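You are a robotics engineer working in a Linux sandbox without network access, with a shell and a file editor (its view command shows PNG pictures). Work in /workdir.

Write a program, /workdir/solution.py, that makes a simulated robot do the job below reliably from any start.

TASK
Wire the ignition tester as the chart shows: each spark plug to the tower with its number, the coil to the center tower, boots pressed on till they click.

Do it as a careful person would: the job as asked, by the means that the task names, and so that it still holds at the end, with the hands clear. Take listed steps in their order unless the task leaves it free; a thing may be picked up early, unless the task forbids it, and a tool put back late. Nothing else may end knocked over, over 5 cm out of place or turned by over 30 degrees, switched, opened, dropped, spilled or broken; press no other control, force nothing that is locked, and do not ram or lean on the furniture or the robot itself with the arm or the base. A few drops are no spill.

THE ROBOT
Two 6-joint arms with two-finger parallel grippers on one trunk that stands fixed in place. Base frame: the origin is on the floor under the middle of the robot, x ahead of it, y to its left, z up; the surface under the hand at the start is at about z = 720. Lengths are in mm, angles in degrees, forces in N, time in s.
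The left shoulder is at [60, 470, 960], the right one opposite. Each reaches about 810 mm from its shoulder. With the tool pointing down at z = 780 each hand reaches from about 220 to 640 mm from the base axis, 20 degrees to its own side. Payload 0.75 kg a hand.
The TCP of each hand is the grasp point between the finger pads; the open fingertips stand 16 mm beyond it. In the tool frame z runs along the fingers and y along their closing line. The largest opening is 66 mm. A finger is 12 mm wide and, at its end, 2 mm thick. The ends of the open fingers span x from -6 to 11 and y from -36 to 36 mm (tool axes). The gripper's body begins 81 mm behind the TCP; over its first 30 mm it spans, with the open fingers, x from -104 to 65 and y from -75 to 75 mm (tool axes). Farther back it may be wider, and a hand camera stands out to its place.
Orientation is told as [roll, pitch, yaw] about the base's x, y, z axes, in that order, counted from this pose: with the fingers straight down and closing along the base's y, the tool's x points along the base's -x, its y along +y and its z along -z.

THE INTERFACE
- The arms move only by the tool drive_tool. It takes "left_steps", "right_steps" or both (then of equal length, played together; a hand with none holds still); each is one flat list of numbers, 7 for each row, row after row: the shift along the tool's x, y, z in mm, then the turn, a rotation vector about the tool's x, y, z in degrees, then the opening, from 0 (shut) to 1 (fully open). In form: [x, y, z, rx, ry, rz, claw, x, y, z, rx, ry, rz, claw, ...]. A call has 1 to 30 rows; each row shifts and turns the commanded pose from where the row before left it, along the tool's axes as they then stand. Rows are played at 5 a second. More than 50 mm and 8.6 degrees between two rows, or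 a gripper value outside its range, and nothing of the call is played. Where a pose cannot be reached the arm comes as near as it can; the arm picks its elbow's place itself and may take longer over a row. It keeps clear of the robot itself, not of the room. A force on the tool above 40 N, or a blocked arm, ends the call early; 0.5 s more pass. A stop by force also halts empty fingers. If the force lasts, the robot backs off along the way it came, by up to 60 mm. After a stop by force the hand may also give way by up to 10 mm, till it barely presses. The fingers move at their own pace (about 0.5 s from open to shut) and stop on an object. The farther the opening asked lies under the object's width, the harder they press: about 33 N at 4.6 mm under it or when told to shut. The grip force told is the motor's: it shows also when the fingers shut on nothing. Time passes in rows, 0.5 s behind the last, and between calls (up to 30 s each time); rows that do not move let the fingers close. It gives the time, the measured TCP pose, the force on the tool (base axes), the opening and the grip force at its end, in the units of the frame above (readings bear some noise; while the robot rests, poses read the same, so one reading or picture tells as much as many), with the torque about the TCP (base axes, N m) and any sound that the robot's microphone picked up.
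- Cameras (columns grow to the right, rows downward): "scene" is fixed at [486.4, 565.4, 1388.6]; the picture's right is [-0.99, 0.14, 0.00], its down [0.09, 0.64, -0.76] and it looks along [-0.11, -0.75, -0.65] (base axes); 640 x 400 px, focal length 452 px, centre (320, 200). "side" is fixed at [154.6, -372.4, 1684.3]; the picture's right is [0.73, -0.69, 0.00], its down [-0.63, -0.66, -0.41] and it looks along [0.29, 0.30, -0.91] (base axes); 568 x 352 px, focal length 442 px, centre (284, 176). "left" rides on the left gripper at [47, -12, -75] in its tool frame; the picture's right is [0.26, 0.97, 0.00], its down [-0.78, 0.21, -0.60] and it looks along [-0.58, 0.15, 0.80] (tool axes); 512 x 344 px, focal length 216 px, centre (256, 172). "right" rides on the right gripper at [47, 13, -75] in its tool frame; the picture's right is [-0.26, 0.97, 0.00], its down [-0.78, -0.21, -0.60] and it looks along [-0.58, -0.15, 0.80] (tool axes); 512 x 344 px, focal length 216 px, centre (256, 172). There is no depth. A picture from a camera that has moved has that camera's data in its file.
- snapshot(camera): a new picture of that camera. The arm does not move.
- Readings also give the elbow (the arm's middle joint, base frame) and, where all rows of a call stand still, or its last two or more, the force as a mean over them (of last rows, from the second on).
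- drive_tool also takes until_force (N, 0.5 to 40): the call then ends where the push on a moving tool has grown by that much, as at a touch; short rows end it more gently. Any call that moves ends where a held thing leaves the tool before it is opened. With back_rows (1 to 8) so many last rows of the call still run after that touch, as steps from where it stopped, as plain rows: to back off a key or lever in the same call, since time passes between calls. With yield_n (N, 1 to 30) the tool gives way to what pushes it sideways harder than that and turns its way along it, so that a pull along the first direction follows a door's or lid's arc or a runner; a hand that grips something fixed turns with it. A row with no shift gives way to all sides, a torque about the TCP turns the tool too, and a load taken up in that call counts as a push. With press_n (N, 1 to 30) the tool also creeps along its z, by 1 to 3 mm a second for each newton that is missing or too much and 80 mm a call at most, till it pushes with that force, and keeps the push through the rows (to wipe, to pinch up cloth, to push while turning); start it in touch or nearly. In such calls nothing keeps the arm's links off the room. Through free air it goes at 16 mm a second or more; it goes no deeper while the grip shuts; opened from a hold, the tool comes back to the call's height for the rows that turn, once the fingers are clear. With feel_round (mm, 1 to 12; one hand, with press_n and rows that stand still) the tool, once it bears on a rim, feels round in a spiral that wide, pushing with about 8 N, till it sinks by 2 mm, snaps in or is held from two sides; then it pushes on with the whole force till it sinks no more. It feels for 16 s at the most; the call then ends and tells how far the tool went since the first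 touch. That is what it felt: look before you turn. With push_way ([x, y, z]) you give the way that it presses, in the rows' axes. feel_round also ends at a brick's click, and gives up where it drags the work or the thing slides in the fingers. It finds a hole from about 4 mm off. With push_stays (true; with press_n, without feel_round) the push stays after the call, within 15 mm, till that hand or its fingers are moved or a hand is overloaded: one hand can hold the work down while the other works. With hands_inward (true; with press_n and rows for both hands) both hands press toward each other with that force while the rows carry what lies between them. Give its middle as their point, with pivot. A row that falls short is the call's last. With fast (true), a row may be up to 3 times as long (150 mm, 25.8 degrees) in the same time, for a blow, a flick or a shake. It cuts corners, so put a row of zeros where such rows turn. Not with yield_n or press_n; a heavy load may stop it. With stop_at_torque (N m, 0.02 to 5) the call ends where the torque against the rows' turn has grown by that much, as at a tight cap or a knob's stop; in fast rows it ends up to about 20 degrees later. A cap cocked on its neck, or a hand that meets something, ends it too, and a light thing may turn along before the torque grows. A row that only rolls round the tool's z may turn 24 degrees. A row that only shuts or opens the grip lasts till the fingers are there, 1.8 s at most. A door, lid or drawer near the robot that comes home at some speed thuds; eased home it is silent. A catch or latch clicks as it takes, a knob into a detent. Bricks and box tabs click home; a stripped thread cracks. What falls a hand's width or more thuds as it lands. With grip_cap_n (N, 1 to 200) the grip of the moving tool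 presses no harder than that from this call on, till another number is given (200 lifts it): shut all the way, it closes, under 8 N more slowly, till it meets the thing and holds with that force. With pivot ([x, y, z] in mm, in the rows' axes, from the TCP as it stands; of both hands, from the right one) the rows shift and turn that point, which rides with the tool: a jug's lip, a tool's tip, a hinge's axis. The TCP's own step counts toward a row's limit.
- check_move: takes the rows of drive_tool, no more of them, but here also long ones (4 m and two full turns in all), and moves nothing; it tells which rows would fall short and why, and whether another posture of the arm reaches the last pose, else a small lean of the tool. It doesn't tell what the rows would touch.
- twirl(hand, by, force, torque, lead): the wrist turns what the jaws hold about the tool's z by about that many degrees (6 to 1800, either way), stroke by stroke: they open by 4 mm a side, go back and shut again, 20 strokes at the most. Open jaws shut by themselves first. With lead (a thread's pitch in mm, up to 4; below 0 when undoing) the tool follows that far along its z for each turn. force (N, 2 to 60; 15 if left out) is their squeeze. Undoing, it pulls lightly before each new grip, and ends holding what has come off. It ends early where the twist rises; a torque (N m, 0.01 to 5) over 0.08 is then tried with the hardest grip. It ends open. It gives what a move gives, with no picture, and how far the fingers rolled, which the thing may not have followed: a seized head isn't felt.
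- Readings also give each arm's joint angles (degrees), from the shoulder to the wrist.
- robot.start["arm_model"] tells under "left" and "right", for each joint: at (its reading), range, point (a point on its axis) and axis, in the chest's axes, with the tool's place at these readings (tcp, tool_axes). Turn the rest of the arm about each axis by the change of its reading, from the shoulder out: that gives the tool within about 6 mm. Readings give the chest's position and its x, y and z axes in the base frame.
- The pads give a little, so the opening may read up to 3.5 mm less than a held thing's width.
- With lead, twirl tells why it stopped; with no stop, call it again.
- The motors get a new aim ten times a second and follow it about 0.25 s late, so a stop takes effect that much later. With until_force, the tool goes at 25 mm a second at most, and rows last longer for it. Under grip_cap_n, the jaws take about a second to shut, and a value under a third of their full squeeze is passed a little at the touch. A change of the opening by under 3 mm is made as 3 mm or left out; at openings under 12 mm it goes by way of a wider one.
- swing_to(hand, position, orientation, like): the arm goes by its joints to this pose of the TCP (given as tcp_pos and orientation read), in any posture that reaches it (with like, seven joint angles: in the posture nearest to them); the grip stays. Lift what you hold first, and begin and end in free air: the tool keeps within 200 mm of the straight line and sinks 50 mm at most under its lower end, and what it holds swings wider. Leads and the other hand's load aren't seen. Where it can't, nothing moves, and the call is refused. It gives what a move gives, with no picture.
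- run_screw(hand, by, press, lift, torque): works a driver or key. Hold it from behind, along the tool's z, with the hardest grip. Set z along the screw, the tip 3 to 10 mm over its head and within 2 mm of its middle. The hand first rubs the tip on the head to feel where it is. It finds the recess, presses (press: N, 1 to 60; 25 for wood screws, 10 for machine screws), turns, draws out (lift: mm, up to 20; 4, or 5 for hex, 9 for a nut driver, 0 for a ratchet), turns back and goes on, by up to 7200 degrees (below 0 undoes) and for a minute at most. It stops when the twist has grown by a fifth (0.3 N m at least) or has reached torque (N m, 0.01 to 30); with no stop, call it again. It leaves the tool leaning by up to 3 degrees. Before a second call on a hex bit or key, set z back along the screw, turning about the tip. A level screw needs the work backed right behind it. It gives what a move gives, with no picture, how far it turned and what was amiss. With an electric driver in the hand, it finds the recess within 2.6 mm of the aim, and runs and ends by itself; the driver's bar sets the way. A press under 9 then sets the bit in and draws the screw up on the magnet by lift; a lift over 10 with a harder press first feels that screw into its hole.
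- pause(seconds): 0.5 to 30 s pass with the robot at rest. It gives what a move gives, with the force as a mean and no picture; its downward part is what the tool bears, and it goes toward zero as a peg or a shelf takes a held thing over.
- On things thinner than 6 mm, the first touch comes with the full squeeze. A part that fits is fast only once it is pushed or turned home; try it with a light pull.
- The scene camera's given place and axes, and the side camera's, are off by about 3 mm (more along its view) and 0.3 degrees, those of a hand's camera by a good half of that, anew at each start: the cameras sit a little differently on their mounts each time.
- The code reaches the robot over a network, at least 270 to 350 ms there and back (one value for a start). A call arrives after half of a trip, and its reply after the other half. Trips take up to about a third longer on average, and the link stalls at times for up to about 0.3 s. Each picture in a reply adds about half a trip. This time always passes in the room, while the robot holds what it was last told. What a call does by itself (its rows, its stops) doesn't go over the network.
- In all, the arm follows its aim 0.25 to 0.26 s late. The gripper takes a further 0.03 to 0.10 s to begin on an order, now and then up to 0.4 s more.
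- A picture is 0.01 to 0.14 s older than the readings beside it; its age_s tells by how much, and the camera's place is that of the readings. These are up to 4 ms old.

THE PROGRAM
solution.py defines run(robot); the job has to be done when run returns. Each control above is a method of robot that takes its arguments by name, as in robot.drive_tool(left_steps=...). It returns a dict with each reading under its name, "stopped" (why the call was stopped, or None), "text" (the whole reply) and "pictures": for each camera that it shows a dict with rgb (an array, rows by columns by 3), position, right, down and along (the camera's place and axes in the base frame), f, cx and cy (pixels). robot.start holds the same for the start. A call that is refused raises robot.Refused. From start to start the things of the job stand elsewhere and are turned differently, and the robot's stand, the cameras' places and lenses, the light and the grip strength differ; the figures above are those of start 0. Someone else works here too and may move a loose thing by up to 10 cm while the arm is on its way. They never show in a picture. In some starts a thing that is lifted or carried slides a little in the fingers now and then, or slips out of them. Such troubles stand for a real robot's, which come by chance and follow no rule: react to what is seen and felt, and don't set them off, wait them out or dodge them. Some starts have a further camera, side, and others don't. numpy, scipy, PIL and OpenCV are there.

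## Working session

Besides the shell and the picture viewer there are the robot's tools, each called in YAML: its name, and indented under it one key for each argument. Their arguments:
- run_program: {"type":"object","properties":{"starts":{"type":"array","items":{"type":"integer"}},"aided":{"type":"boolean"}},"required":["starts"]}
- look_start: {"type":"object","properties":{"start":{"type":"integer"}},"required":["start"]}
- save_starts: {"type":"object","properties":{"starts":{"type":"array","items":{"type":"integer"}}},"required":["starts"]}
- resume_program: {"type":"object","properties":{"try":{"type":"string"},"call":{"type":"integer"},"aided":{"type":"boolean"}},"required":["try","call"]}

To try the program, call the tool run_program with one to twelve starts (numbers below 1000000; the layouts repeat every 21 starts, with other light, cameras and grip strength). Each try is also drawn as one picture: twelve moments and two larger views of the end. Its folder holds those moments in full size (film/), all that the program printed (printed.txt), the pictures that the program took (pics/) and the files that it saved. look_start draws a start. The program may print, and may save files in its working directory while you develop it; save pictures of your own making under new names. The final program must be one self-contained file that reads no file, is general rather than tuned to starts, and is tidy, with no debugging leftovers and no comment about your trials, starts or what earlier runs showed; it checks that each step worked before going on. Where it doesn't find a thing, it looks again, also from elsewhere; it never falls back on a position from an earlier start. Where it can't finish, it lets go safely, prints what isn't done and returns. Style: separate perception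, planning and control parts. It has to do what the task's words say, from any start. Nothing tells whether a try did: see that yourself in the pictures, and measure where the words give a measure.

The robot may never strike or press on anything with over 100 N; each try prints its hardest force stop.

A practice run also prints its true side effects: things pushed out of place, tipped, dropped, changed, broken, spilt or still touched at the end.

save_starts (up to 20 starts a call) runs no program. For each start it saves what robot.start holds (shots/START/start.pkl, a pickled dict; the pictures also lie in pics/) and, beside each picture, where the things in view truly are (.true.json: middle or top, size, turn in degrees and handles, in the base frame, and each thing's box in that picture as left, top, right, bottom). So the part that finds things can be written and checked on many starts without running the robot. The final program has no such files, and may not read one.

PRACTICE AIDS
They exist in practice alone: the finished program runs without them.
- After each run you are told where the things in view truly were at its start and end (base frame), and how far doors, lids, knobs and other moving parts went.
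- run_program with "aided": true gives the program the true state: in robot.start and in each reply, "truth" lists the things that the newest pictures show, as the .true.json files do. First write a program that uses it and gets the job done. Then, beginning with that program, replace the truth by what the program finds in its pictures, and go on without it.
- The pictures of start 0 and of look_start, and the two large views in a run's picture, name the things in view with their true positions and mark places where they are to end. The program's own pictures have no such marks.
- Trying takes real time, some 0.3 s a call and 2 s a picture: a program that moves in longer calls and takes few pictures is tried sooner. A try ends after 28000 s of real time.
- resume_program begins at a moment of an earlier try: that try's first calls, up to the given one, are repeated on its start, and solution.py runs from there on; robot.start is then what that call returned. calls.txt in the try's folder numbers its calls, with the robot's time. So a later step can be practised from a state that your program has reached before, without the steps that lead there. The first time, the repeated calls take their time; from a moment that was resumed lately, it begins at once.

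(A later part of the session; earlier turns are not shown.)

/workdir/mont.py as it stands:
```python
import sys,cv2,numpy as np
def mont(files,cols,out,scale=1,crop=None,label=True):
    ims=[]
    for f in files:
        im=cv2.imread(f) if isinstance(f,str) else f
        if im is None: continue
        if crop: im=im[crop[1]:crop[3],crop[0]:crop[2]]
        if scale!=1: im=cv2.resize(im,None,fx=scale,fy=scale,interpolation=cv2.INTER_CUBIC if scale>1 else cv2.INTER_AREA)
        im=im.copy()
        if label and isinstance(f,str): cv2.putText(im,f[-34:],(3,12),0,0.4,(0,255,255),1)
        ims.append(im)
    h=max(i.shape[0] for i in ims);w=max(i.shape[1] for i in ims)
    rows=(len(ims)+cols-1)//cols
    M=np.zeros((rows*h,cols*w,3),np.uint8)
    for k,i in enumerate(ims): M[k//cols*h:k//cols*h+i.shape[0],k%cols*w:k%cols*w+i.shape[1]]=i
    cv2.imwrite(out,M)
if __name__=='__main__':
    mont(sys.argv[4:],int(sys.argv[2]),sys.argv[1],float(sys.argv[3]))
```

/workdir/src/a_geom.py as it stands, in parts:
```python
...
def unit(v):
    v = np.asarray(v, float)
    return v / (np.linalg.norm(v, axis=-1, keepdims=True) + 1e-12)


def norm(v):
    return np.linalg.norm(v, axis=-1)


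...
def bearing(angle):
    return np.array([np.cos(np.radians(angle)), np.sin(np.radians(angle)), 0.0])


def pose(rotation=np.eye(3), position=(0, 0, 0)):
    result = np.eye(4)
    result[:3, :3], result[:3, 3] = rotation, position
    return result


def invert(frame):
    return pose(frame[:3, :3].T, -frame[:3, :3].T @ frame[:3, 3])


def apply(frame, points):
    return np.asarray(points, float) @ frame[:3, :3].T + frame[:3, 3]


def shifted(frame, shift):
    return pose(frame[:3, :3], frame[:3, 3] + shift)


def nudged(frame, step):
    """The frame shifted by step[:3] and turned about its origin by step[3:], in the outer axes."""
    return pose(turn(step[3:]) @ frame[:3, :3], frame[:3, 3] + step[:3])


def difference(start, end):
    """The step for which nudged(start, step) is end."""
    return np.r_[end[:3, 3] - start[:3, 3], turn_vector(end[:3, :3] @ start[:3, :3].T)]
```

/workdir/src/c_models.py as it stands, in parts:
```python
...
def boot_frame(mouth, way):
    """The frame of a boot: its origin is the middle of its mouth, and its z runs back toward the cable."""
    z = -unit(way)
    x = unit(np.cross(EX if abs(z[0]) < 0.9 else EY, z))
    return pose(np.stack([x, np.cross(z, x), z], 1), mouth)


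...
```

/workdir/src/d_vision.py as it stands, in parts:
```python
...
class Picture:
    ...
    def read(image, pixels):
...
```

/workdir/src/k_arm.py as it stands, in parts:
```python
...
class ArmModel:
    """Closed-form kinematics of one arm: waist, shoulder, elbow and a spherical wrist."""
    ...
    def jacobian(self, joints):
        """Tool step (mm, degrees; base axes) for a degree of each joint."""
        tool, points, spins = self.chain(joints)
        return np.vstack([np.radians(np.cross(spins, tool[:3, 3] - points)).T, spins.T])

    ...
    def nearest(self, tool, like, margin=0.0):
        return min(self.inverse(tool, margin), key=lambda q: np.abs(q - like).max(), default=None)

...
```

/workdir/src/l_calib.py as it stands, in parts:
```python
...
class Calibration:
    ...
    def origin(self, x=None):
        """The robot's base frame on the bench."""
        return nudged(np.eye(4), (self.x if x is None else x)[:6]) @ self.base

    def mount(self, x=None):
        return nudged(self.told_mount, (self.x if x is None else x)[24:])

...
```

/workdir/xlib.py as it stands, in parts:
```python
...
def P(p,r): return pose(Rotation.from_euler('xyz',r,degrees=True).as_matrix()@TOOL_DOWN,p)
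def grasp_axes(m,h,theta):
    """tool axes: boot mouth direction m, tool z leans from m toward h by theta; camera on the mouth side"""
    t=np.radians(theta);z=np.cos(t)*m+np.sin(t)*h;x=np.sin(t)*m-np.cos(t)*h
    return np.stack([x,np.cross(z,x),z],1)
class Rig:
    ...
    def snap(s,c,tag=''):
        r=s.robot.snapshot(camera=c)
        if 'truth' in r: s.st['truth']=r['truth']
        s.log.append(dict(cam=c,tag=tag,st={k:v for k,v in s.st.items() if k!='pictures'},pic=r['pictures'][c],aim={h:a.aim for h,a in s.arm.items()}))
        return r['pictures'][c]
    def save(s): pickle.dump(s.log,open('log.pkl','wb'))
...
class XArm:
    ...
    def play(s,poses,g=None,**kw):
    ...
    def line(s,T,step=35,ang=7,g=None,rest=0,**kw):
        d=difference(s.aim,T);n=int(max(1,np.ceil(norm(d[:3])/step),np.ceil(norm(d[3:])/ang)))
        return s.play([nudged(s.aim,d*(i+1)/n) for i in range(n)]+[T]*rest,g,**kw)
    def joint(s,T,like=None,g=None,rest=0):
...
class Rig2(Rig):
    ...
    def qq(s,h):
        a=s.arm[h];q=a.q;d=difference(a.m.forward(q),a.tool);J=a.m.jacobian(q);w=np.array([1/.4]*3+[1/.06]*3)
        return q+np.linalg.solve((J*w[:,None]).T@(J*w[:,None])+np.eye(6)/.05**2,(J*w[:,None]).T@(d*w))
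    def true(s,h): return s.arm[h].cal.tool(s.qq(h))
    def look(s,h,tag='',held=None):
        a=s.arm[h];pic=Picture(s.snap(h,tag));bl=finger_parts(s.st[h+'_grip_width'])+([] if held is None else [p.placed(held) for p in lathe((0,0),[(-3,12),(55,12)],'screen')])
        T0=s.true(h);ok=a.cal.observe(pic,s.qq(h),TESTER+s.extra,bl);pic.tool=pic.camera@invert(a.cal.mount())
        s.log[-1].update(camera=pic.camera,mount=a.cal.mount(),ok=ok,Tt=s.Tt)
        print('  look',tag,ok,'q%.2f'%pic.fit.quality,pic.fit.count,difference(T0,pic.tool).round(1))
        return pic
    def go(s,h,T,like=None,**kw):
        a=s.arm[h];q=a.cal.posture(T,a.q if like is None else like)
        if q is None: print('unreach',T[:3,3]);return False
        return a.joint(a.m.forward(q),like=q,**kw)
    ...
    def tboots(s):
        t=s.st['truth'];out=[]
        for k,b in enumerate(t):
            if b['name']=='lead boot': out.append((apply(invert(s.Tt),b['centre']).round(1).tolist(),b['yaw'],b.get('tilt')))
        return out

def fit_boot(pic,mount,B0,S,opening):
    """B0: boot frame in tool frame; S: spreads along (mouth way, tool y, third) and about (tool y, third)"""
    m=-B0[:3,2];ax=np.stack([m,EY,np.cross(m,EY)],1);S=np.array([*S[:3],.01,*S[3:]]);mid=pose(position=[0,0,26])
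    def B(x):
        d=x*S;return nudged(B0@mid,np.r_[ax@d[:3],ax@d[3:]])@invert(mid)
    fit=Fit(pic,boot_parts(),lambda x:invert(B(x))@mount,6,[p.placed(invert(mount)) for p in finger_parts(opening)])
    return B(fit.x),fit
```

```bash
cd /workdir && export OMP_NUM_THREADS=1 OPENBLAS_NUM_THREADS=1 && cat > t6.py <<'EOF'
from xlib import *
m=ArmModel(pickle.load(open('shots/3/start.pkl','rb')),'right')
def show(tag,st,aim):
    q=np.array(st['right_joint angles'])[m.REAL_JOINTS];T=P(st['right_tcp_pos'],st['right_orientation'])
    qm=m.nearest(T,q);qc=m.nearest(aim,qm);J=m.jacobian(q)
    F=np.array(st.get('right_mean force',st['right_force']));M=np.array(st['right_wrist_torque'])
    tau=np.degrees(J[:3].T@F)/1000+J[3:].T@M
    print(tag,'q',q.round(0),'lag',qc-qm,'tau',tau.round(2),'F',F)
for e in pickle.load(open('runs/005_start3/log.pkl','rb')):
    if e['cam']=='right' and e['tag'] in('hover','push'): show(e['tag'],e['st'],e['aim']['right'])
for e in pickle.load(open('runs/007_start3/log.pkl','rb')):
    if e['cam'] is None and e['tag'] in('touch52','touch85'): show(e['tag'],e['st'],e['aim'])
EOF
python t6.py
```

```text
hover q [ 33.  26. 118.  80. -32. -50.] lag [-0.12  0.21 -0.17 -0.17 -0.01  0.57] tau [-0.54 -1.47  1.12  0.35 -0.71  0.06] F [-6.2 -3.3  4.8]
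push q [ 33.  27. 118.  77. -33. -47.] lag [-0.15  0.88 -0.21 -0.13  0.16  0.95] tau [-0.43 -4.19  0.61  0.23 -1.15 -0.05] F [-9.5 -4.6 12.1]
push q [ 32.  28. 117.  74. -34. -45.] lag [ 0.06  1.88  0.05 -0.03  0.3   1.46] tau [-1.18 -7.01 -0.76 -0.04 -2.12 -0.08] F [-9.8 -6.3 18.1]
push q [ 32.  29. 116.  71. -34. -41.] lag [0.5  2.35 0.53 0.84 0.62 0.94] tau [-1.74 -9.85 -3.52 -0.54 -3.   -0.06] F [-5.6 -5.8 22.7]
push q [ 32.  31. 115.  68. -35. -38.] lag [0.98 2.29 1.27 0.78 0.74 0.66] tau [-1.82 -9.39 -6.24 -1.04 -2.85  0.07] F [ 4.6 -2.1 18.3]
touch52 q [ 36.  43. 100. -32.  65. -35.] lag [-0.07  0.5  -0.06 -0.39 -0.03  0.6 ] tau [-0.69 -0.03  2.94  0.54  2.23  0.01] F [-7.2 -4.3  6. ]
touch52 q [ 36.  44. 100. -32.  65. -35.] lag [-0.02  0.55 -0.2  -0.34  0.07  0.57] tau [-0.86  0.26  3.28  0.57  2.36  0.03] F [-7.6 -4.9  5.7]
touch52 q [ 36.  44. 100. -32.  65. -34.] lag [ 0.01  0.53 -0.05 -0.48  0.02  0.64] tau [-0.67 -0.05  2.9   0.56  2.23  0.03] F [-7.1 -4.1  6.1]
touch52 q [ 36.  44. 100. -32.  65. -34.] lag [-0.04  0.62 -0.   -0.42 -0.17  0.72] tau [-1.25 -0.22  4.12  0.66  2.91  0.01] F [-10.2  -7.3   8.6]
touch52 q [ 36.  44. 100. -32.  65. -34.] lag [-0.02  0.9  -0.04 -0.47 -0.36  0.87] tau [-0.73 -1.44  3.79  0.74  3.3  -0.05] F [-10.9  -5.9  12.3]
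touch52 q [ 36.  44.  99. -32.  65. -35.] lag [-0.11  0.97  0.11 -0.38 -0.83  1.26] tau [-0.46 -3.32  3.45  0.56  3.93 -0.15] F [-11.8  -5.7  18. ]
touch85 q [ 23.  31. 114.  -7.  36. -63.] lag [-0.43  0.45  0.68 -0.44 -0.46  0.04] tau [ 0.17 -1.55 -1.01  0.1   0.02  0.06] F [1.  1.1 4.1]
touch85 q [ 23.  32. 114.  -7.  36. -63.] lag [-0.35  0.29  0.66 -0.41 -0.5   0.08] tau [-0.15 -1.07  0.19  0.09  0.6   0.09] F [-1.3 -0.6  4.5]
touch85 q [ 23.  32. 114.  -7.  36. -63.] lag [-0.36  0.62  0.59 -0.37 -0.65  0.16] tau [-0.19 -3.05 -0.57  0.11  0.83  0.11] F [-1.3 -0.6 10.4]
touch85 q [ 23.  32. 114.  -7.  36. -63.] lag [-0.34  0.92  0.56 -0.42 -0.93  0.24] tau [ 0.11 -3.28  0.13  0.16  1.32  0.04] F [-3.6 -0.8 12.5]
touch85 q [ 23.  32. 114.  -7.  36. -63.] lag [-0.32  1.21  0.56 -0.48 -1.22  0.32] tau [ 0.11 -5.43 -0.18  0.17  1.84  0.03] F [-5.  -1.3 19.7]
```

```bash
cd /workdir
cat >> xlib.py <<'EOF'
STIFF=np.array([1.05,4.2,4.5,1.4,2.6,0.6]);PLAY=np.array([.45,1.3,1.0,.7,.45,.6])/2
class Servo:
    def __init__(s,rig,h):
        s.rig,s.h,s.a=rig,h,rig.arm[h];s.slack=np.zeros(6)
    def step(s,step,force=np.zeros(3),rows=2,**kw):
        a=s.a;q=s.rig.qq(s.h);Rb=a.cal.origin()[:3,:3].T
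        J=a.m.jacobian(q);w=np.array([1,1,1,2,2,2.]);Jw=J*w[:,None]
        d=np.r_[Rb@step[:3],Rb@step[3:]]
        dq=np.linalg.solve(Jw.T@Jw+np.eye(6)*.02,Jw.T@(d*w))
        big=np.clip(np.abs(dq)*norm(Jw.T)/.3,0,1)
        jump=(np.sign(dq)*PLAY-s.slack)*.8*big
        load=np.degrees(J[:3].T@(Rb@force))/1000/STIFF
        qc=a.m.nearest(a.aim,q)
        ok=a.line(nudged(a.aim,a.m.jacobian(qc)@(dq+jump+load)),rest=rows-1,**kw)
        moved=s.rig.qq(s.h)-q
        s.slack=np.clip(s.slack+dq+jump-moved,-PLAY,PLAY)
        return ok
    def prime(s,q0):
        s.slack=np.clip((s.rig.qq(s.h)-q0)/.5,-1,1)*PLAY
EOF
cat > solution.py <<'EOF'
import sys; sys.path.insert(0,'/workdir')
from xlib import *
TH=52
def run(robot):
    rig=Rig2(robot);R,L=rig.arm['right'],rig.arm['left'];Tt=rig.Tt
    try: main(rig,R,L,Tt)
    finally: rig.save()
def main(rig,R,L,Tt):
    L.joint(P([300,350,1000],[0,0,0]));sv=Servo(rig,'right')
    for T in (P([400,-250,960],[0,0,0]),P([400,-120,920],[0,-15,45]),Tt@pose(grasp_axes(-EZ,bearing(-10),55),[-110,0,170]),Tt@pose(grasp_axes(-EZ,bearing(-10),55),[-80,-200,120])):
        R.joint(T,rest=1);rig.look('right','cal')
    c=apply(invert(Tt),[408,-343,729]);m=invert(Tt)[:3,:3]@bearing(-89)
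    G=pose(grasp_axes(m,-EZ,TH),c+m*26-m*32+[0,0,7.5])
    rig.go('right',shifted(G,[0,0,120]),g=.6);q0=rig.qq('right')
    rig.go('right',shifted(G,[0,0,30]),rest=1);sv.prime(q0);pic=rig.look('right','near')
    B,fit=fit_boot(pic,R.cal.mount(),invert(rig.true('right'))@boot_frame(c+m*26,m),[4,3,3,1,3],40);B=rig.true('right')@B
    c=apply(B,[0,0,26]);m=unit(-B[:3,2]*[1,1,0]);print(c,m)
    G=pose(grasp_axes(m,-EZ,TH),c+m*26-m*32+[0,0,7.5])
    for z in (14,5,0,0):
        sv.step(difference(rig.true('right'),shifted(G,[0,0,z])));print(z,difference(G,rig.true('right')).round(1),R.force)
    R.line(R.aim,g=0,rest=3);print('grip',rig.st['right_grip_width'],rig.st['right_grasp_force'])
    held=invert(G)@boot_frame(c+m*26,m)
    rig.go('right',shifted(G,[0,0,140]))
    tip=POST_TIPS['plug 4']
    def at(z,back=0):
        m=-held[:3,2];h=unit(np.cross(m,EY));hb=bearing(-10)
        Rt=np.stack([-EZ,np.cross(hb,-EZ),hb],1)@np.stack([m,np.cross(h,m),h],1).T
        return pose(Rt,tip+[-back,0,z]-Rt@held[:3,3])
    rig.go('right',at(60,50));rig.go('right',at(10,50),rest=1);pic=rig.look('right','stand',held)
    held,fit=fit_boot(pic,R.cal.mount(),held,[3,1,3,4,1],16);print('held',held[:3,3],-held[:3,2],fit.quality)
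    rig.go('right',at(25),rest=1);q0=rig.qq('right');rig.go('right',at(12),rest=1);sv.prime(q0);pic=rig.look('right','hover',held)
    h2,fit=fit_boot(pic,R.cal.mount(),held,[3,1,3,4,1],16);print('held',h2[:3,3],-h2[:3,2],fit.quality)
    rig.tag='press'
    def state():
        T=rig.true('right');mouth=apply(T,held[:3,3])-tip
        return mouth[2],difference(T,at(mouth[2]))
    for z in (7,4,2):
        sv.step(difference(rig.true('right'),at(z)));z,e=state();print('z %.1f'%z,e.round(1),R.force)
    push=0;prog=2.5
    for k in range(22):
        dF=0 if prog>1.2 else 3
        push+=dF
        sv.step(e*.7+[0,0,-min(2.5,max(prog,.3)*1.2),0,0,0],-EZ*dF);z0=z;z,e=state();prog=z0-z
        print(k,'z %.1f'%z,'push',push,e.round(1),R.force,rig.st['right_grip_width'])
        if k%3==2: rig.snap('right','push')
        if 'click' in rig.st['text'] or rig.st['stopped'] or push>30: break
    rig.snap('right','seated')
    sv.step(np.zeros(6),EZ*push);z,e=state();print('z %.1f'%z,e.round(1),R.force)
    R.line(R.aim,g=.6,rest=2);R.line(shifted(R.aim,R.aim[:3,:3]@[0,0,-50]+[0,0,20]));rig.look('right','after');rig.snap('scene');rig.snap('side')
    print(rig.tboots())
EOF
```

```text
(no output)
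```

run_program:
  starts: [3]
  aided: true

```text
start 3: the program ran to its end; ended at 73 s after 55 calls; force stops 0; side effects: none; picture: runs/008_start3/film.png
truly, at the start (base frame, mm): plug lead middle [324.0, -56.0, 725.0]; lead boot middle [321.0, 168.0, 729.0], turned 1.0 degrees; lead boot middle [325.0, -280.0, 729.0], turned 1.0 degrees; plug lead middle [372.0, -65.0, 725.0]; lead boot middle [366.0, 159.0, 729.0], turned 1.0 degrees; lead boot middle [374.0, -289.0, 729.0], turned 1.0 degrees; plug lead middle [404.0, -119.0, 725.0]; lead boot middle [400.0, 105.0, 729.0], turned 1.0 degrees; lead boot middle [408.0, -343.0, 729.0], turned 1.0 degrees; plug lead middle [442.0, -67.0, 725.0]; lead boot middle [438.0, 157.0, 729.0], turned 1.0 degrees; lead boot middle [448.0, -291.0, 729.0], turned 1.0 degrees; coil lead middle [524.0, 199.0, 816.0]; lead boot middle [515.0, 133.0, 865.0], turned -89.0 degrees; lead boot middle [399.0, 226.0, 729.0], turned -90.0 degrees; green-banded pushrod middle [506.0, -504.0, 809.0], turned -89.0 degrees
truly, at the end (base frame, mm): plug lead middle [324.0, -56.0, 725.0]; lead boot middle [321.0, 168.0, 729.0], turned 1.0 degrees; lead boot middle [325.0, -280.0, 729.0], turned 1.0 degrees; plug lead middle [372.0, -65.0, 725.0]; lead boot middle [366.0, 159.0, 729.0], turned 1.0 degrees; lead boot middle [374.0, -289.0, 729.0], turned 1.0 degrees; plug lead middle [488.0, -161.0, 871.0]; lead boot middle [433.0, -13.0, 747.0], turned 58.0 degrees; lead boot middle [522.0, -297.0, 814.0], turned -167.0 degrees; plug lead middle [442.0, -67.0, 725.0]; lead boot middle [439.0, 157.0, 729.0], turned 1.0 degrees; lead boot middle [448.0, -291.0, 729.0], turned 1.0 degrees; coil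 lead middle [524.0, 198.0, 816.0]; lead boot middle [515.0, 133.0, 865.0], turned -89.0 degrees; lead boot middle [399.0, 227.0, 729.0], turned -91.0 degrees; green-banded pushrod middle [506.0, -504.0, 809.0], turned -89.0 degrees
1.9]
  look cal True q0.60 472 [-2.3  2.5  1.1 -0.2 -0.   0.1]
  look cal True q0.56 394 [-2.1  1.2 -0.8  0.   0.1  0.6]
  look cal True q0.62 341 [-1.4 -0.   0.1  0.1  0.3 -0. ]
  look near True q0.94 31 [-0.2  0.1 -0.2  0.  -0.  -0. ]
[-115.27 -324.3     8.17] [ 0.01 -1.   -0.  ]
14 [-1.1 -1.1 14.9 -0.3  0.2 -0.4] [-2.1 -0.8  3.7]
5 [ 1.2  1.8  4.9  0.1 -0.2  0.3] [-7.1 -5.6  5.7]
0 [ 0.7  1.5  0.1  0.2 -0.3  0.1] [-9.  -5.8  6.8]
0 [ 0.4  1.5  0.2  0.1 -0.1  0.3] [-3.8 -2.5  5.2]
grip 16.2 30.8
  look stand True q0.63 117 [ 0.1  0.   0.3 -0.  -0.1 -0. ]
held [21.51  0.8  26.27] [0.78 0.01 0.63] 0.9491525423728814
  look hover True q0.60 48 [ 0.   0.3 -0.2  0.1  0.  -0. ]
held [21.2   0.82 27.19] [0.76 0.01 0.65] 0.864406779661017
z 8.9 [-0.5 -0.8  0.  -0.4  0.3 -0. ] [1.8 1.4 4.2]
z 4.1 [ 0.2 -0.  -0.  -0.1  0.  -0. ] [-5.8 -3.5  4.6]
z 2.0 [-0.1 -0.3  0.  -0.   0.1 -0.2] [-6.3 -3.6  5. ]
0 z -0.0 push 0 [ 0.   0.1  0.   0.   0.1 -0.1] [-7.5 -4.3  5.1] 16.2
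1 z -2.6 push 0 [-0.8 -0.5  0.   0.1  0.1 -0.1] [-7.9 -4.5  5.7] 16.2
2 z -3.6 push 0 [-1.7 -0.2  0.1  0.   0.5  0.1] [ 0.3 -0.8  5.4] 16.2
3 z -3.4 push 3 [-1.6  0.1  0.1 -0.   0.5 -0.1] [6.8 2.4 0.4] 16.2
4 z -3.6 push 6 [-1.6  0.2  0.1 -0.   0.5 -0.1] [10.2  4.  -0.7] 16.2
5 z -3.7 push 9 [-0.2  0.5 -0.  -0.2 -0.   0.2] [12.   4.3  1.1] 16.2
6 z -4.1 push 12 [ 0.1  0.6  0.  -0.   0.1  0.3] [ 5.2  1.1 12.6] 16.5
7 z -4.7 push 15 [ 0.2  0.2  0.  -0.1  0.1  0.3] [ 6.9  1.4 20.3] 16.2
8 z -5.1 push 18 [ 0.2  0.1 -0.  -0.1 -0.   0.2] [ 1.9  0.5 22.3] 16.2
9 z -9.4 push 21 [ 1.6 -0.2 -0.1  0.1 -0.6  0.1] [ 2.3 -2.3 20.6] 16.2
10 z -10.1 push 21 [ 0.7 -0.2 -0.   0.2 -0.1  0. ] [-10.5  -5.4  32.4] 16.2
11 z -10.8 push 24 [ 0.  -0.5  0.   0.1  0.   0. ] [-9.2 -5.4 34.9] 16.2
12 z -12.0 push 27 [-0.2 -0.2  0.  -0.1  0.1  0.1] [ 0.6 -0.4 32.9] 16.2
13 z -13.2 push 30 [-0.5  0.1  0.  -0.1  0.   0. ] [ 1.7 -2.2 34. ] 16.2
14 z -14.1 push 30 [-0.9  0.2  0.  -0.2  0.2  0.1] [ 3.4 -1.1 38.4] 16.2
15 z -15.7 push 33 [-0.9  0.4  0.  -0.3  0.2  0.1] [ 6.1  1.3 36.2] 16.2
z -16.3 [-1.1  0.2  0.   0.5  0.2 -0. ] [-7.1 -5.8 12.3]
  look after True q0.55 103 [-0.2 -0.3 -0.3 -0.1  0.1 -0.1]
[([-193.4, 188.4, 9.0], 1.0, 90), ([-197.2, -259.6, 9.0], 1.0, 90), ([-148.5, 178.6, 9.0], 1.0, 90), ([-148.3, -269.5, 9.0], 1.0, 90), ([-84.5, 5.5, 27.0], 58.0, 35), ([-0.5, -280.1, 94.0], -167.0, 2), ([-75.6, 175.3, 9.0], 1.0, 90), ([-74.4, -272.8, 9.0], 1.0, 90), ([-0.0, 150.0, 145.0], -89.0, 0), ([-114.3, 246.0, 9.0], -91.0, 92)]
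```

```bash
cd /workdir && export OMP_NUM_THREADS=1 OPENBLAS_NUM_THREADS=1 && python - <<'EOF'
from xlib import *
from mont import mont
log=pickle.load(open('runs/008_start3/log.pkl','rb'))
ims=[]
for e in log:
    if e['cam'] is None and e['tag']=='press':
        b=min([b for b in e['st']['truth'] if b['name']=='lead boot'],key=lambda b:norm(np.array(b['centre'])-[522,-297,820]))
        print(e['st']['t'],e['st']['right_tcp_pos'],b['centre'],b.get('tilt'),[k for k in e['st'] if not k.startswith(('left','right','chest'))][2:])
    if e['cam']=='right' and e['tag'] in('hover','push','seated','after'): ims.append(e['pic']['rgb'][:,:,::-1][:230,130:380])
print([e for e in log if e['cam'] is None and e['tag']=='press'][12]['st']['text'])
mont(ims,4,'v/m.png',2)
mont([e['pic']['rgb'][:,:,::-1] for e in log[-2:]],2,'v/m2.png',1.5)
EOF
```

```text
41.2 [514.3, -299.1, 843.9] [520.0, -296.0, 838.0] 1 ['t', 'truth']
42.5 [513.8, -300.0, 838.9] [520.0, -297.0, 833.0] 1 ['t', 'truth']
43.7 [514.1, -299.8, 837.0] [520.0, -297.0, 831.0] 1 ['t', 'truth']
44.9 [514.0, -300.3, 834.8] [520.0, -297.0, 829.0] 1 ['t', 'truth']
46.1 [514.8, -299.7, 832.3] [521.0, -297.0, 826.0] 1 ['t', 'truth']
47.3 [515.7, -299.9, 831.3] [522.0, -297.0, 825.0] 1 ['t', 'truth']
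49.0 [515.7, -300.1, 831.2] [522.0, -297.0, 825.0] 1 ['t', 'truth']
50.2 [515.7, -300.3, 831.2] [522.0, -297.0, 825.0] 1 ['t', 'truth']
51.4 [514.1, -300.6, 831.2] [520.0, -297.0, 825.0] 3 ['t', 'truth']
53.1 [513.7, -300.5, 830.8] [519.0, -297.0, 825.0] 4 ['t', 'truth']
54.3 [513.7, -300.2, 830.3] [519.0, -297.0, 825.0] 5 ['t', 'truth']
55.5 [513.8, -300.2, 829.5] [519.0, -297.0, 824.0] 7 ['t', 'truth']
57.1 [512.3, -299.6, 825.6] [518.0, -297.0, 820.0] 12 ['t', 'truth']
58.4 [513.4, -299.8, 824.8] [518.0, -296.0, 820.0] 11 ['t', 'truth']
59.6 [513.8, -299.6, 823.9] [519.0, -296.0, 819.0] 9 ['t', 'truth']
61.3 [514.1, -299.9, 822.9] [520.0, -297.0, 818.0] 8 ['t', 'truth']
62.5 [514.3, -300.2, 821.7] [520.0, -297.0, 817.0] 7 ['t', 'truth']
63.7 [514.8, -300.2, 820.7] [520.0, -297.0, 816.0] 6 ['t', 'truth']
65.5 [514.8, -300.4, 819.1] [521.0, -297.0, 815.0] 5 ['t', 'truth']
67.4 [514.9, -300.0, 818.5] [521.0, -297.0, 814.0] 4 ['t', 'truth']
70.0 [514.9, -299.9, 818.6] [522.0, -297.0, 814.0] 2 ['t', 'truth']
71.4 [475.1, -295.7, 854.5] [522.0, -297.0, 814.0] 2 ['t', 'truth']
t: 57.1
left_tcp_pos: [300.3, 348.9, 999.6]
left_orientation: [-0.1, 0.0, 0.2]
left_force: [8.5, -4.1, 2.5]
left_wrist_torque: [0.22, 0.24, -0.01]
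left_grip_width: 66.0
left_grasp_force: 0.0
left_joint angles: [26.7, -15.7, 0.0, 118.3, 0.1, 77.4, 26.8]
left_elbow: [39.1, 480.8, 1265.0]
right_tcp_pos: [512.3, -299.6, 825.6]
right_orientation: [-2.8, -50.3, -6.7]
right_force: [2.3, -2.3, 20.6]
right_wrist_torque: [0.09, -0.38, 0.22]
right_grip_width: 16.2
right_grasp_force: 31.4
right_joint angles: [33.3, 27.1, 0.0, 118.3, 79.8, -32.6, -49.0]
right_elbow: [219.0, -366.1, 1200.0]
right joints allow a turn about the tool's z of: [220.0, -120.0]
chest position: [-0.1, 0.4, 959.9]
chest axes: [[1.0, 0.0, 0.0001], [0.0, 1.0, -0.0003], [-0.0001, 0.0003, 1.0]]
```

View /workdir/v/m.png

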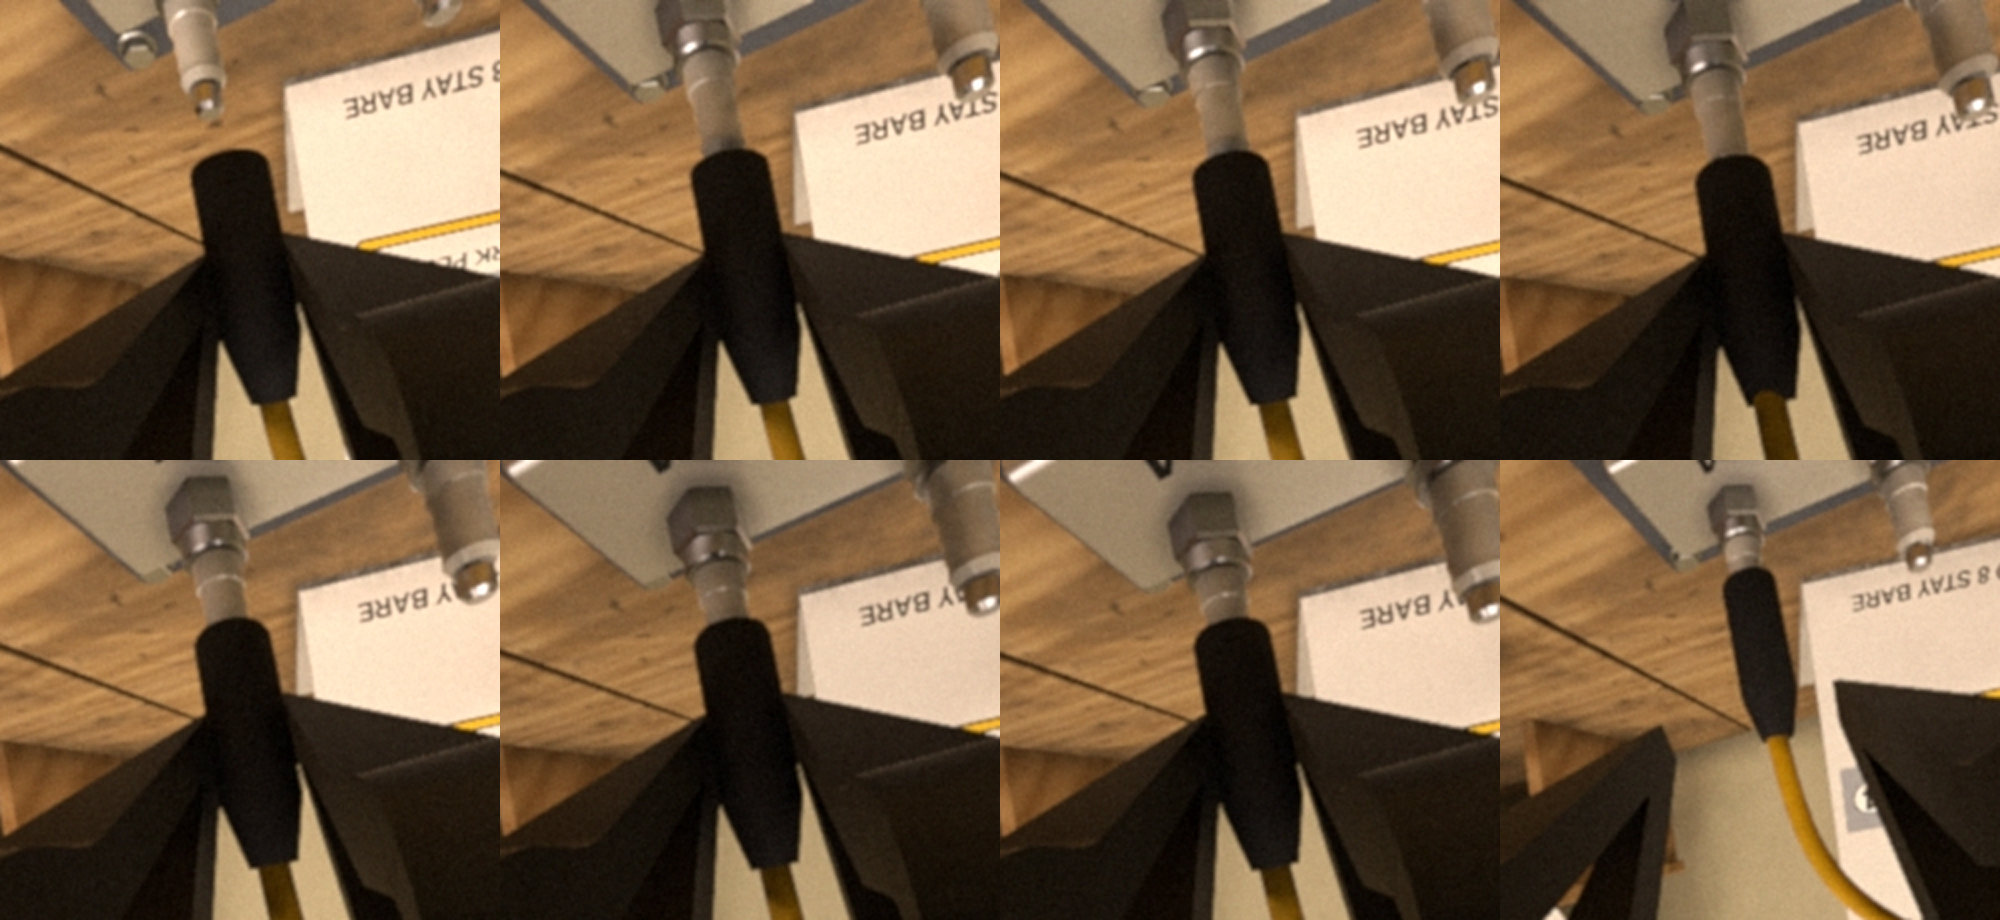

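View /workdir/v/m2.png

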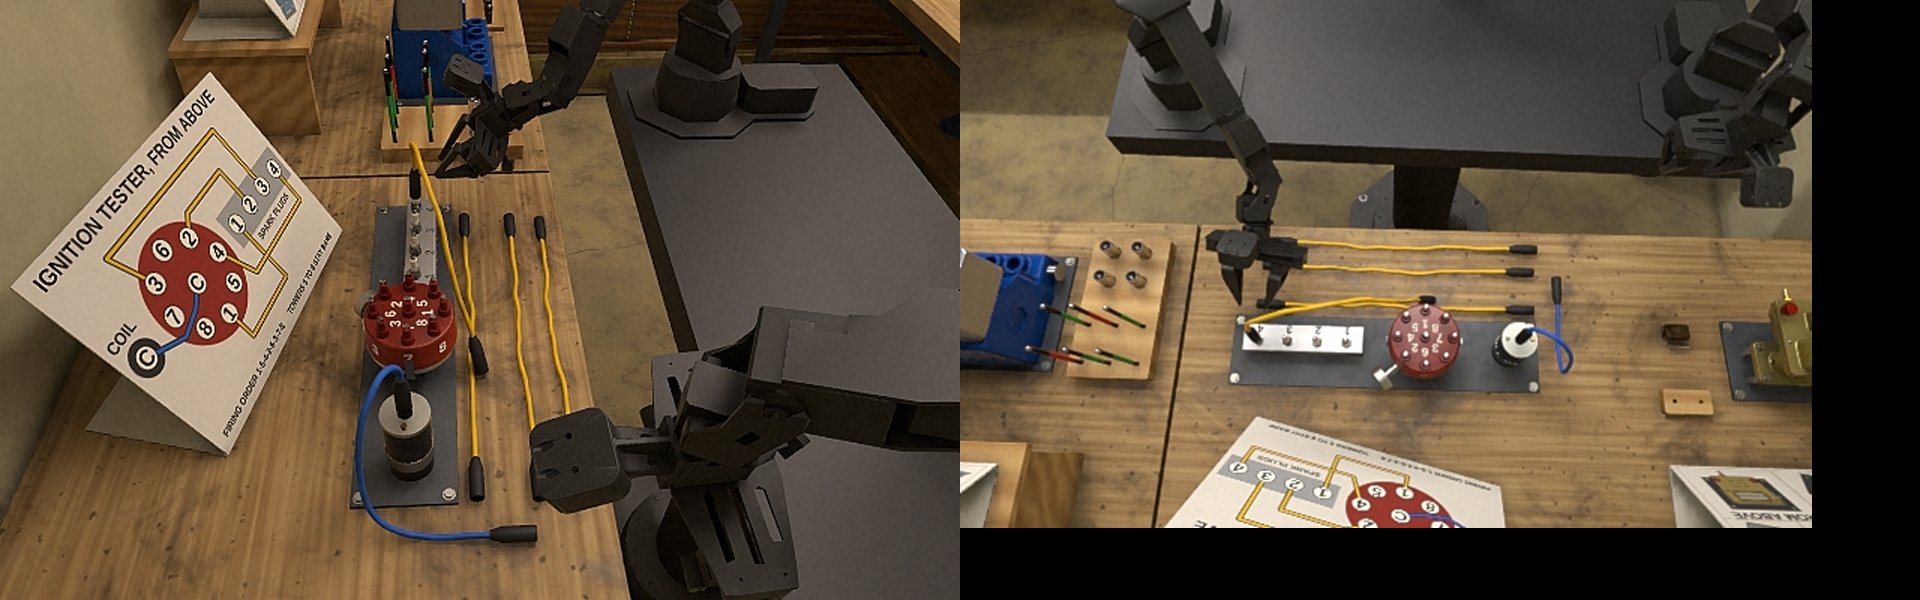

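```bash
cd /workdir && python - <<'EOF'
s=open('solution.py').read()
a=s.index("    push=0;prog=2.5");b=s.index("    rig.snap('right','seated')")
new='''    V=(int(os.getcwd().split('start')[-1])//21)%3
    def tb(): 
        b=min(rig.tboots(),key=lambda b:norm(np.array(b[0])-tip-[0,0,14]));return b[0],b[2]
    push=0;prog=2.5;way=list(R.aim[:3,:3].T@(R.cal.origin()[:3,:3].T@-EZ))
    if V==0:
        for k in range(22):
            dF=0 if prog>1.2 else 3
            push+=dF
            sv.step(e*(.7 if z>-1 else 0)*np.array([1,1,0,1,1,1])+[0,0,-min(2.5,max(prog,.5)*1.2),0,0,0],-EZ*dF);z0=z;z,e=state();prog=z0-z
            print(k,'z %.1f'%z,'push',push,e.round(1),R.force,tb())
            if 'click' in rig.st['text'] or rig.st['stopped'] or push>30: break
    if V==1:
        for f in (4,4,8,12,16,20,24,28):
            R.play([R.aim]*8,press_n=f,push_way=way);z,e=state();print(f,'z %.1f'%z,e.round(1),R.force,tb())
            if 'click' in rig.st['text']: break
    if V==2:
        for f in (25,):
            R.play([R.aim]*30,press_n=f,push_way=way,feel_round=3);z,e=state();print(f,'z %.1f'%z,e.round(1),R.force,tb())
'''
s=s[:a]+new+s[b:]
s=s.replace("    print(rig.tboots())","    print(tb())").replace("print(z,difference(G,rig.true('right')).round(1),R.force)","0")
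open('solution.py','w').write(s)
s=open('xlib.py').read()
s=s.replace("        print('  look',tag","        if tag!='cal': print('  look',tag")
open('xlib.py','w').write(s)
EOF
```

```text
(no output)
```

run_program:
  starts: [3,24,45]
  aided: true

```text
start 3: the program ran to its end; ended at 70 s after 50 calls; force stops 1, the hardest at 40 N; side effects: none; picture: runs/009_start3/film.png
truly, at the start (base frame, mm): plug lead middle [324.0, -56.0, 725.0]; lead boot middle [321.0, 168.0, 729.0], turned 1.0 degrees; lead boot middle [325.0, -280.0, 729.0], turned 1.0 degrees; plug lead middle [372.0, -65.0, 725.0]; lead boot middle [366.0, 159.0, 729.0], turned 1.0 degrees; lead boot middle [374.0, -289.0, 729.0], turned 1.0 degrees; plug lead middle [404.0, -119.0, 725.0]; lead boot middle [400.0, 105.0, 729.0], turned 1.0 degrees; lead boot middle [408.0, -343.0, 729.0], turned 1.0 degrees; plug lead middle [442.0, -67.0, 725.0]; lead boot middle [438.0, 157.0, 729.0], turned 1.0 degrees; lead boot middle [448.0, -291.0, 729.0], turned 1.0 degrees; coil lead middle [524.0, 199.0, 816.0]; lead boot middle [515.0, 133.0, 865.0], turned -89.0 degrees; lead boot middle [399.0, 226.0, 729.0], turned -90.0 degrees; green-banded pushrod middle [506.0, -504.0, 809.0], turned -89.0 degrees
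truly, at the end (base frame, mm): plug lead middle [324.0, -56.0, 725.0]; lead boot middle [321.0, 168.0, 729.0], turned 1.0 degrees; lead boot middle [325.0, -280.0, 729.0], turned 1.0 degrees; plug lead middle [372.0, -65.0, 725.0]; lead boot middle [366.0, 159.0, 729.0], turned 1.0 degrees; lead boot middle [374.0, -289.0, 729.0], turned 1.0 degrees; plug lead middle [499.0, -162.0, 866.0]; lead boot middle [437.0, -16.0, 746.0], turned 43.0 degrees; lead boot middle [523.0, -297.0, 806.0], turned -167.0 degrees; plug lead middle [442.0, -67.0, 725.0]; lead boot middle [438.0, 157.0, 729.0], turned 1.0 degrees; lead boot middle [448.0, -291.0, 729.0], turned 1.0 degrees; coil lead middle [523.0, 198.0, 816.0]; lead boot middle [515.0, 133.0, 865.0], turned -89.0 degrees; lead boot middle [399.0, 227.0, 729.0], turned -91.0 degrees; green-banded pushrod middle [506.0, -504.0, 809.0], turned -89.0 degrees
  look near True q0.93 28 [-0.2  0.3 -0.4  0.   0.   0. ]
[-115.5  -324.1     8.14] [ 0.01 -1.   -0.  ]
grip 16.5 30.8
  look stand True q0.68 126 [ 0.5  0.4  0.6 -0.2 -0.2  0.2]
held [22.4   0.57 27.45] [0.79 0.   0.61] 0.8620689655172413
  look hover True q0.70 54 [-0.2 -0.2 -0.2 -0.   0.1 -0. ]
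held [22.47  0.51 27.51] [ 0.79 -0.    0.61] 0.864406779661017
z 7.6 [-0.   1.2  0.   0.3 -0.   0.4] [-2.2 -2.   3.6]
z 4.2 [ 0.3  1.3 -0.   0.2 -0.2  0.4] [-2.8 -1.3  4.7]
z 3.4 [-1.3 -1.9  0.1 -0.5  0.5 -0.3] [0.2 1.5 3.8]
0 z 1.1 push 0 [-0.4 -0.8  0.  -0.2  0.1 -0.1] [0.6 1.7 3.9] ([-3.5, -279.0, 110.0], 4)
1 z -0.8 push 0 [-0.2 -1.1  0.  -0.2  0.1 -0.3] [1.7 1.9 4.5] ([-3.5, -279.0, 109.0], 4)
2 z -0.9 push 0 [-1.  -1.2  0.1 -0.2  0.6 -0.1] [-3.8 -2.5  5.8] ([-2.5, -279.0, 108.0], 3)
3 z -1.0 push 3 [-0.9 -1.1  0.1  0.   0.7 -0.2] [-0.4 -0.1 -0.7] ([-2.5, -279.0, 108.0], 3)
4 z -1.1 push 6 [-1.4 -0.8  0.1  0.1  0.4 -0.2] [ 4.6  2.1 -1.1] ([-2.5, -279.0, 108.0], 3)
5 z -1.8 push 9 [-1.9 -0.3  0.1 -0.   0.4 -0.1] [ 0.5 -0.8 11.6] ([-1.5, -279.0, 108.0], 3)
6 z -3.3 push 12 [-3.2  0.3  0.1  0.2  0.4  0.1] [-2.2 -3.2 14.3] ([-0.5, -280.1, 106.0], 3)
7 z -4.4 push 12 [-4.   0.9  0.1  0.3  0.3  0.2] [-1.1 -3.3 16.9] ([0.5, -281.1, 105.0], 3)
8 z -13.7 push 15 [-3.   0.7 -0.   0.  -0.1  0.3] [6.6 1.1 8.7] ([-0.5, -281.1, 96.0], 1)
9 z -17.4 push 15 [-3.5  0.6  0.   0.5  0.  -0. ] [-4.6 -2.7 19.5] ([-0.5, -280.1, 92.0], 1)
   ! 57.4 ['heard: snap']
10 z -21.0 push 15 [-3.4  0.1 -0.   1.1 -0.2 -0.5] [-9.4 -4.  21.8] ([-0.5, -280.1, 89.0], 1)
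11 z -23.2 push 15 [-3.6  0.2  0.   1.  -0.  -0.4] [-10.7  -4.9  24.5] ([-0.5, -280.1, 86.0], 1)
12 z -23.6 push 15 [-4.   0.2  0.   1.1  0.2 -0.4] [-13.4  -6.1  26.7] ([-0.5, -280.1, 86.0], 0)
13 z -23.7 push 18 [-3.9 -0.   0.1  1.   0.4 -0.2] [-15.   -6.4  31.1] ([0.5, -280.1, 86.0], 1)
14 z -24.0 push 21 [-4.2  0.3  0.1  1.   0.5 -0.2] [-13.4  -5.8  33.9] ([0.5, -280.1, 86.0], 1)
   ! 63.6 ['stopped in row 2 (right hand): the force on the tool passed its limit at 40 N (the readings are from after the stop); the commanded pose is now the measured one']
15 z -23.6 push 24 [-3.7 -0.1  0.1  1.   0.6  0.1] [-2.   0.1  3. ] ([0.5, -280.1, 86.0], 1)
z -23.4 [-3.7  0.1  0.1  1.1  0.7  0.1] [-11.4  -3.3 -15.5]
  look after False q0.00 0 [-0.  0.  0. -0. -0. -0.]
([0.5, -280.1, 86.0], 1)

start 24: the program ran to its end; ended at 72 s after 42 calls; force stops 1, the hardest at 40 N; side effects: none; picture: runs/009_start24/film.png
truly, at the start (base frame, mm): plug lead middle [324.0, -56.0, 725.0]; lead boot middle [321.0, 168.0, 729.0], turned 1.0 degrees; lead boot middle [325.0, -280.0, 729.0], turned 1.0 degrees; plug lead middle [372.0, -65.0, 725.0]; lead boot middle [366.0, 159.0, 729.0], turned 1.0 degrees; lead boot middle [374.0, -289.0, 729.0], turned 1.0 degrees; plug lead middle [404.0, -119.0, 725.0]; lead boot middle [400.0, 105.0, 729.0], turned 1.0 degrees; lead boot middle [408.0, -343.0, 729.0], turned 1.0 degrees; plug lead middle [442.0, -67.0, 725.0]; lead boot middle [438.0, 157.0, 729.0], turned 1.0 degrees; lead boot middle [448.0, -291.0, 729.0], turned 1.0 degrees; coil lead middle [524.0, 199.0, 816.0]; lead boot middle [515.0, 133.0, 865.0], turned -89.0 degrees; lead boot middle [399.0, 226.0, 729.0], turned -90.0 degrees; green-banded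 pushrod middle [506.0, -504.0, 809.0], turned -89.0 degrees
truly, at the end (base frame, mm): plug lead middle [324.0, -56.0, 725.0]; lead boot middle [321.0, 168.0, 729.0], turned 1.0 degrees; lead boot middle [325.0, -280.0, 729.0], turned 1.0 degrees; plug lead middle [372.0, -65.0, 725.0]; lead boot middle [366.0, 159.0, 729.0], turned 1.0 degrees; lead boot middle [374.0, -289.0, 729.0], turned 1.0 degrees; plug lead middle [502.0, -161.0, 868.0]; lead boot middle [438.0, -17.0, 746.0], turned 48.0 degrees; lead boot middle [523.0, -297.0, 811.0], turned -166.0 degrees; plug lead middle [442.0, -67.0, 725.0]; lead boot middle [438.0, 157.0, 729.0], turned 1.0 degrees; lead boot middle [448.0, -291.0, 729.0], turned 1.0 degrees; coil lead middle [523.0, 198.0, 816.0]; lead boot middle [515.0, 133.0, 865.0], turned -89.0 degrees; lead boot middle [399.0, 226.0, 729.0], turned -91.0 degrees; green-banded pushrod middle [506.0, -504.0, 809.0], turned -89.0 degrees
  look near True q0.87 26 [-0.1  0.4 -0.5  0.1  0.   0. ]
[-113.98 -323.42    9.58] [ 0. -1. -0.]
grip 16.4 32.8
  look stand True q0.68 126 [ 0.5 -0.9  1.1 -0.2 -0.3 -0.1]
held [21.32 -0.41 24.9 ] [ 0.79 -0.    0.62] 1.0
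  look hover True q0.85 71 [ 0.   0.3 -0.3  0.   0.   0. ]
held [21.26 -0.47 24.93] [ 0.78 -0.01  0.62] 1.0
z 8.8 [-1.7 -0.4  0.  -0.3  0.1  0. ] [-8.2 -5.2  3.7]
z 4.4 [-1.4  0.6 -0.  -0.2 -0.   0.3] [-0.6 -1.1  3.5]
z 2.6 [-1.4  0.2  0.   0.1  0.1 -0. ] [1.1 1.2 4. ]
4 z -9.0 [-1.5  0.2  0.1  0.3  0.4 -0.1] [-0.83 -1.12  6.57] ([0.5, -280.1, 100.0], 0)
4 z -9.0 [-1.5  0.1  0.1  0.3  0.4 -0.1] [-2.19 -1.28  8.72] ([0.5, -280.1, 100.0], 0)
8 z -14.9 [-1.4  0.1  0.1  0.4  0.5 -0.2] [-4.92 -2.77 10.49] ([-0.5, -280.1, 94.0], 0)
12 z -15.7 [-1.5 -0.   0.1  0.5  0.7 -0.3] [-9.71 -4.25 14.87] ([-0.5, -280.1, 93.0], 1)
16 z -16.7 [-2.2  0.   0.1  0.5  1.1 -0.2] [-11.37  -4.34  17.51] ([0.5, -280.1, 92.0], 2)
20 z -16.9 [-2.2 -0.1  0.2  0.5  1.3 -0.1] [-16.89  -7.53  22.44] ([0.5, -280.1, 92.0], 2)
24 z -17.8 [-2.7  0.   0.2  0.4  1.6  0.1] [-22.2   -9.1   27.79] ([0.5, -280.1, 92.0], 2)
   ! 65.0 ['stopped in row 3 (right hand): the force on the tool passed its limit at 40 N (the readings are from after the stop); the commanded pose is now the measured one']
28 z -18.0 [-2.3 -0.2  0.2  0.4  1.8  0.2] [-23.22  -9.25  29.15] ([0.5, -280.1, 91.0], 2)
z -18.0 [-2.3 -0.2  0.2  0.4  1.8  0.2] [-3.27  0.41  2.96]
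  look after True q0.50 55 [-0.  -0.4  0.1 -0.1  0.  -0.1]
([0.5, -280.1, 91.0], 2)

start 45: the program ran to its end; ended at 58 s after 35 calls; force stops 0; side effects: none; picture: runs/009_start45/film.png
truly, at the start (base frame, mm): plug lead middle [325.0, -56.0, 725.0]; lead boot middle [321.0, 168.0, 729.0], turned 1.0 degrees; lead boot middle [326.0, -280.0, 729.0], turned 1.0 degrees; plug lead middle [372.0, -65.0, 725.0]; lead boot middle [366.0, 159.0, 729.0], turned 1.0 degrees; lead boot middle [374.0, -289.0, 729.0], turned 1.0 degrees; plug lead middle [404.0, -119.0, 725.0]; lead boot middle [400.0, 105.0, 729.0], turned 1.0 degrees; lead boot middle [408.0, -343.0, 729.0], turned 1.0 degrees; plug lead middle [442.0, -67.0, 725.0]; lead boot middle [438.0, 157.0, 729.0], turned 1.0 degrees; lead boot middle [448.0, -291.0, 729.0], turned 1.0 degrees; coil lead middle [523.0, 199.0, 816.0]; lead boot middle [515.0, 133.0, 865.0], turned -89.0 degrees; lead boot middle [399.0, 226.0, 729.0], turned -90.0 degrees; green-banded pushrod middle [506.0, -504.0, 809.0], turned -89.0 degrees
truly, at the end (base frame, mm): plug lead middle [325.0, -56.0, 725.0]; lead boot middle [321.0, 168.0, 729.0], turned 1.0 degrees; lead boot middle [326.0, -280.0, 729.0], turned 1.0 degrees; plug lead middle [372.0, -65.0, 725.0]; lead boot middle [366.0, 159.0, 729.0], turned 1.0 degrees; lead boot middle [374.0, -289.0, 729.0], turned 1.0 degrees; plug lead middle [500.0, -159.0, 866.0]; lead boot middle [437.0, -9.0, 746.0], turned 46.0 degrees; lead boot middle [523.0, -297.0, 811.0], turned -166.0 degrees; plug lead middle [442.0, -67.0, 725.0]; lead boot middle [438.0, 157.0, 729.0], turned 1.0 degrees; lead boot middle [448.0, -291.0, 729.0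], turned 1.0 degrees; coil lead middle [523.0, 199.0, 816.0]; lead boot middle [515.0, 133.0, 865.0], turned -89.0 degrees; lead boot middle [399.0, 230.0, 729.0], turned -93.0 degrees; green-banded pushrod middle [506.0, -504.0, 809.0], turned -89.0 degrees
  look near True q0.88 29 [ 0.1  0.4 -0.1  0.  -0.  -0. ]
[-114.14 -323.43    9.04] [ 0. -1. -0.]
grip 16.2 30.7
  look stand True q0.76 155 [ 0.   0.2 -0.4  0.   0.1  0. ]
held [20.72 -1.03 25.75] [ 0.77 -0.    0.63] 0.9655172413793104
  look hover True q0.67 72 [ 0.   0.2 -0.2  0.   0.   0. ]
held [20.6  -1.04 25.87] [ 0.76 -0.    0.64] 0.9666666666666667
z 8.2 [-1.6  0.5  0.  -0.1  0.1 -0. ] [-7.7 -6.   4.9]
z 4.8 [-2.2 -0.3  0.1 -0.3  0.6  0. ] [3.1 1.  2.9]
z -0.3 [ 1.2 -1.1 -0.   0.5 -0.2 -0. ] [1.3 0.5 3.6]
   ! 50.1 ['the right tool went since the first touch: [1.4, -0.7, -14.6]', 'stopped in row 16 (right hand): it sank and bears again, or is held from two sides; the commanded pose is now the measured one']
25 z -17.2 [-2.3  0.5  0.2  0.5  1.4 -0.5] [-3.19 -2.64 12.25] ([0.5, -280.1, 91.0], 2)
z -17.2 [-2.3  0.5  0.2  0.5  1.4 -0.5] [-4.01 -1.61  2.95]
  look after True q0.63 81 [ 0.   0.2  0.  -0.  -0.1  0. ]
([0.5, -280.1, 91.0], 2)
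```

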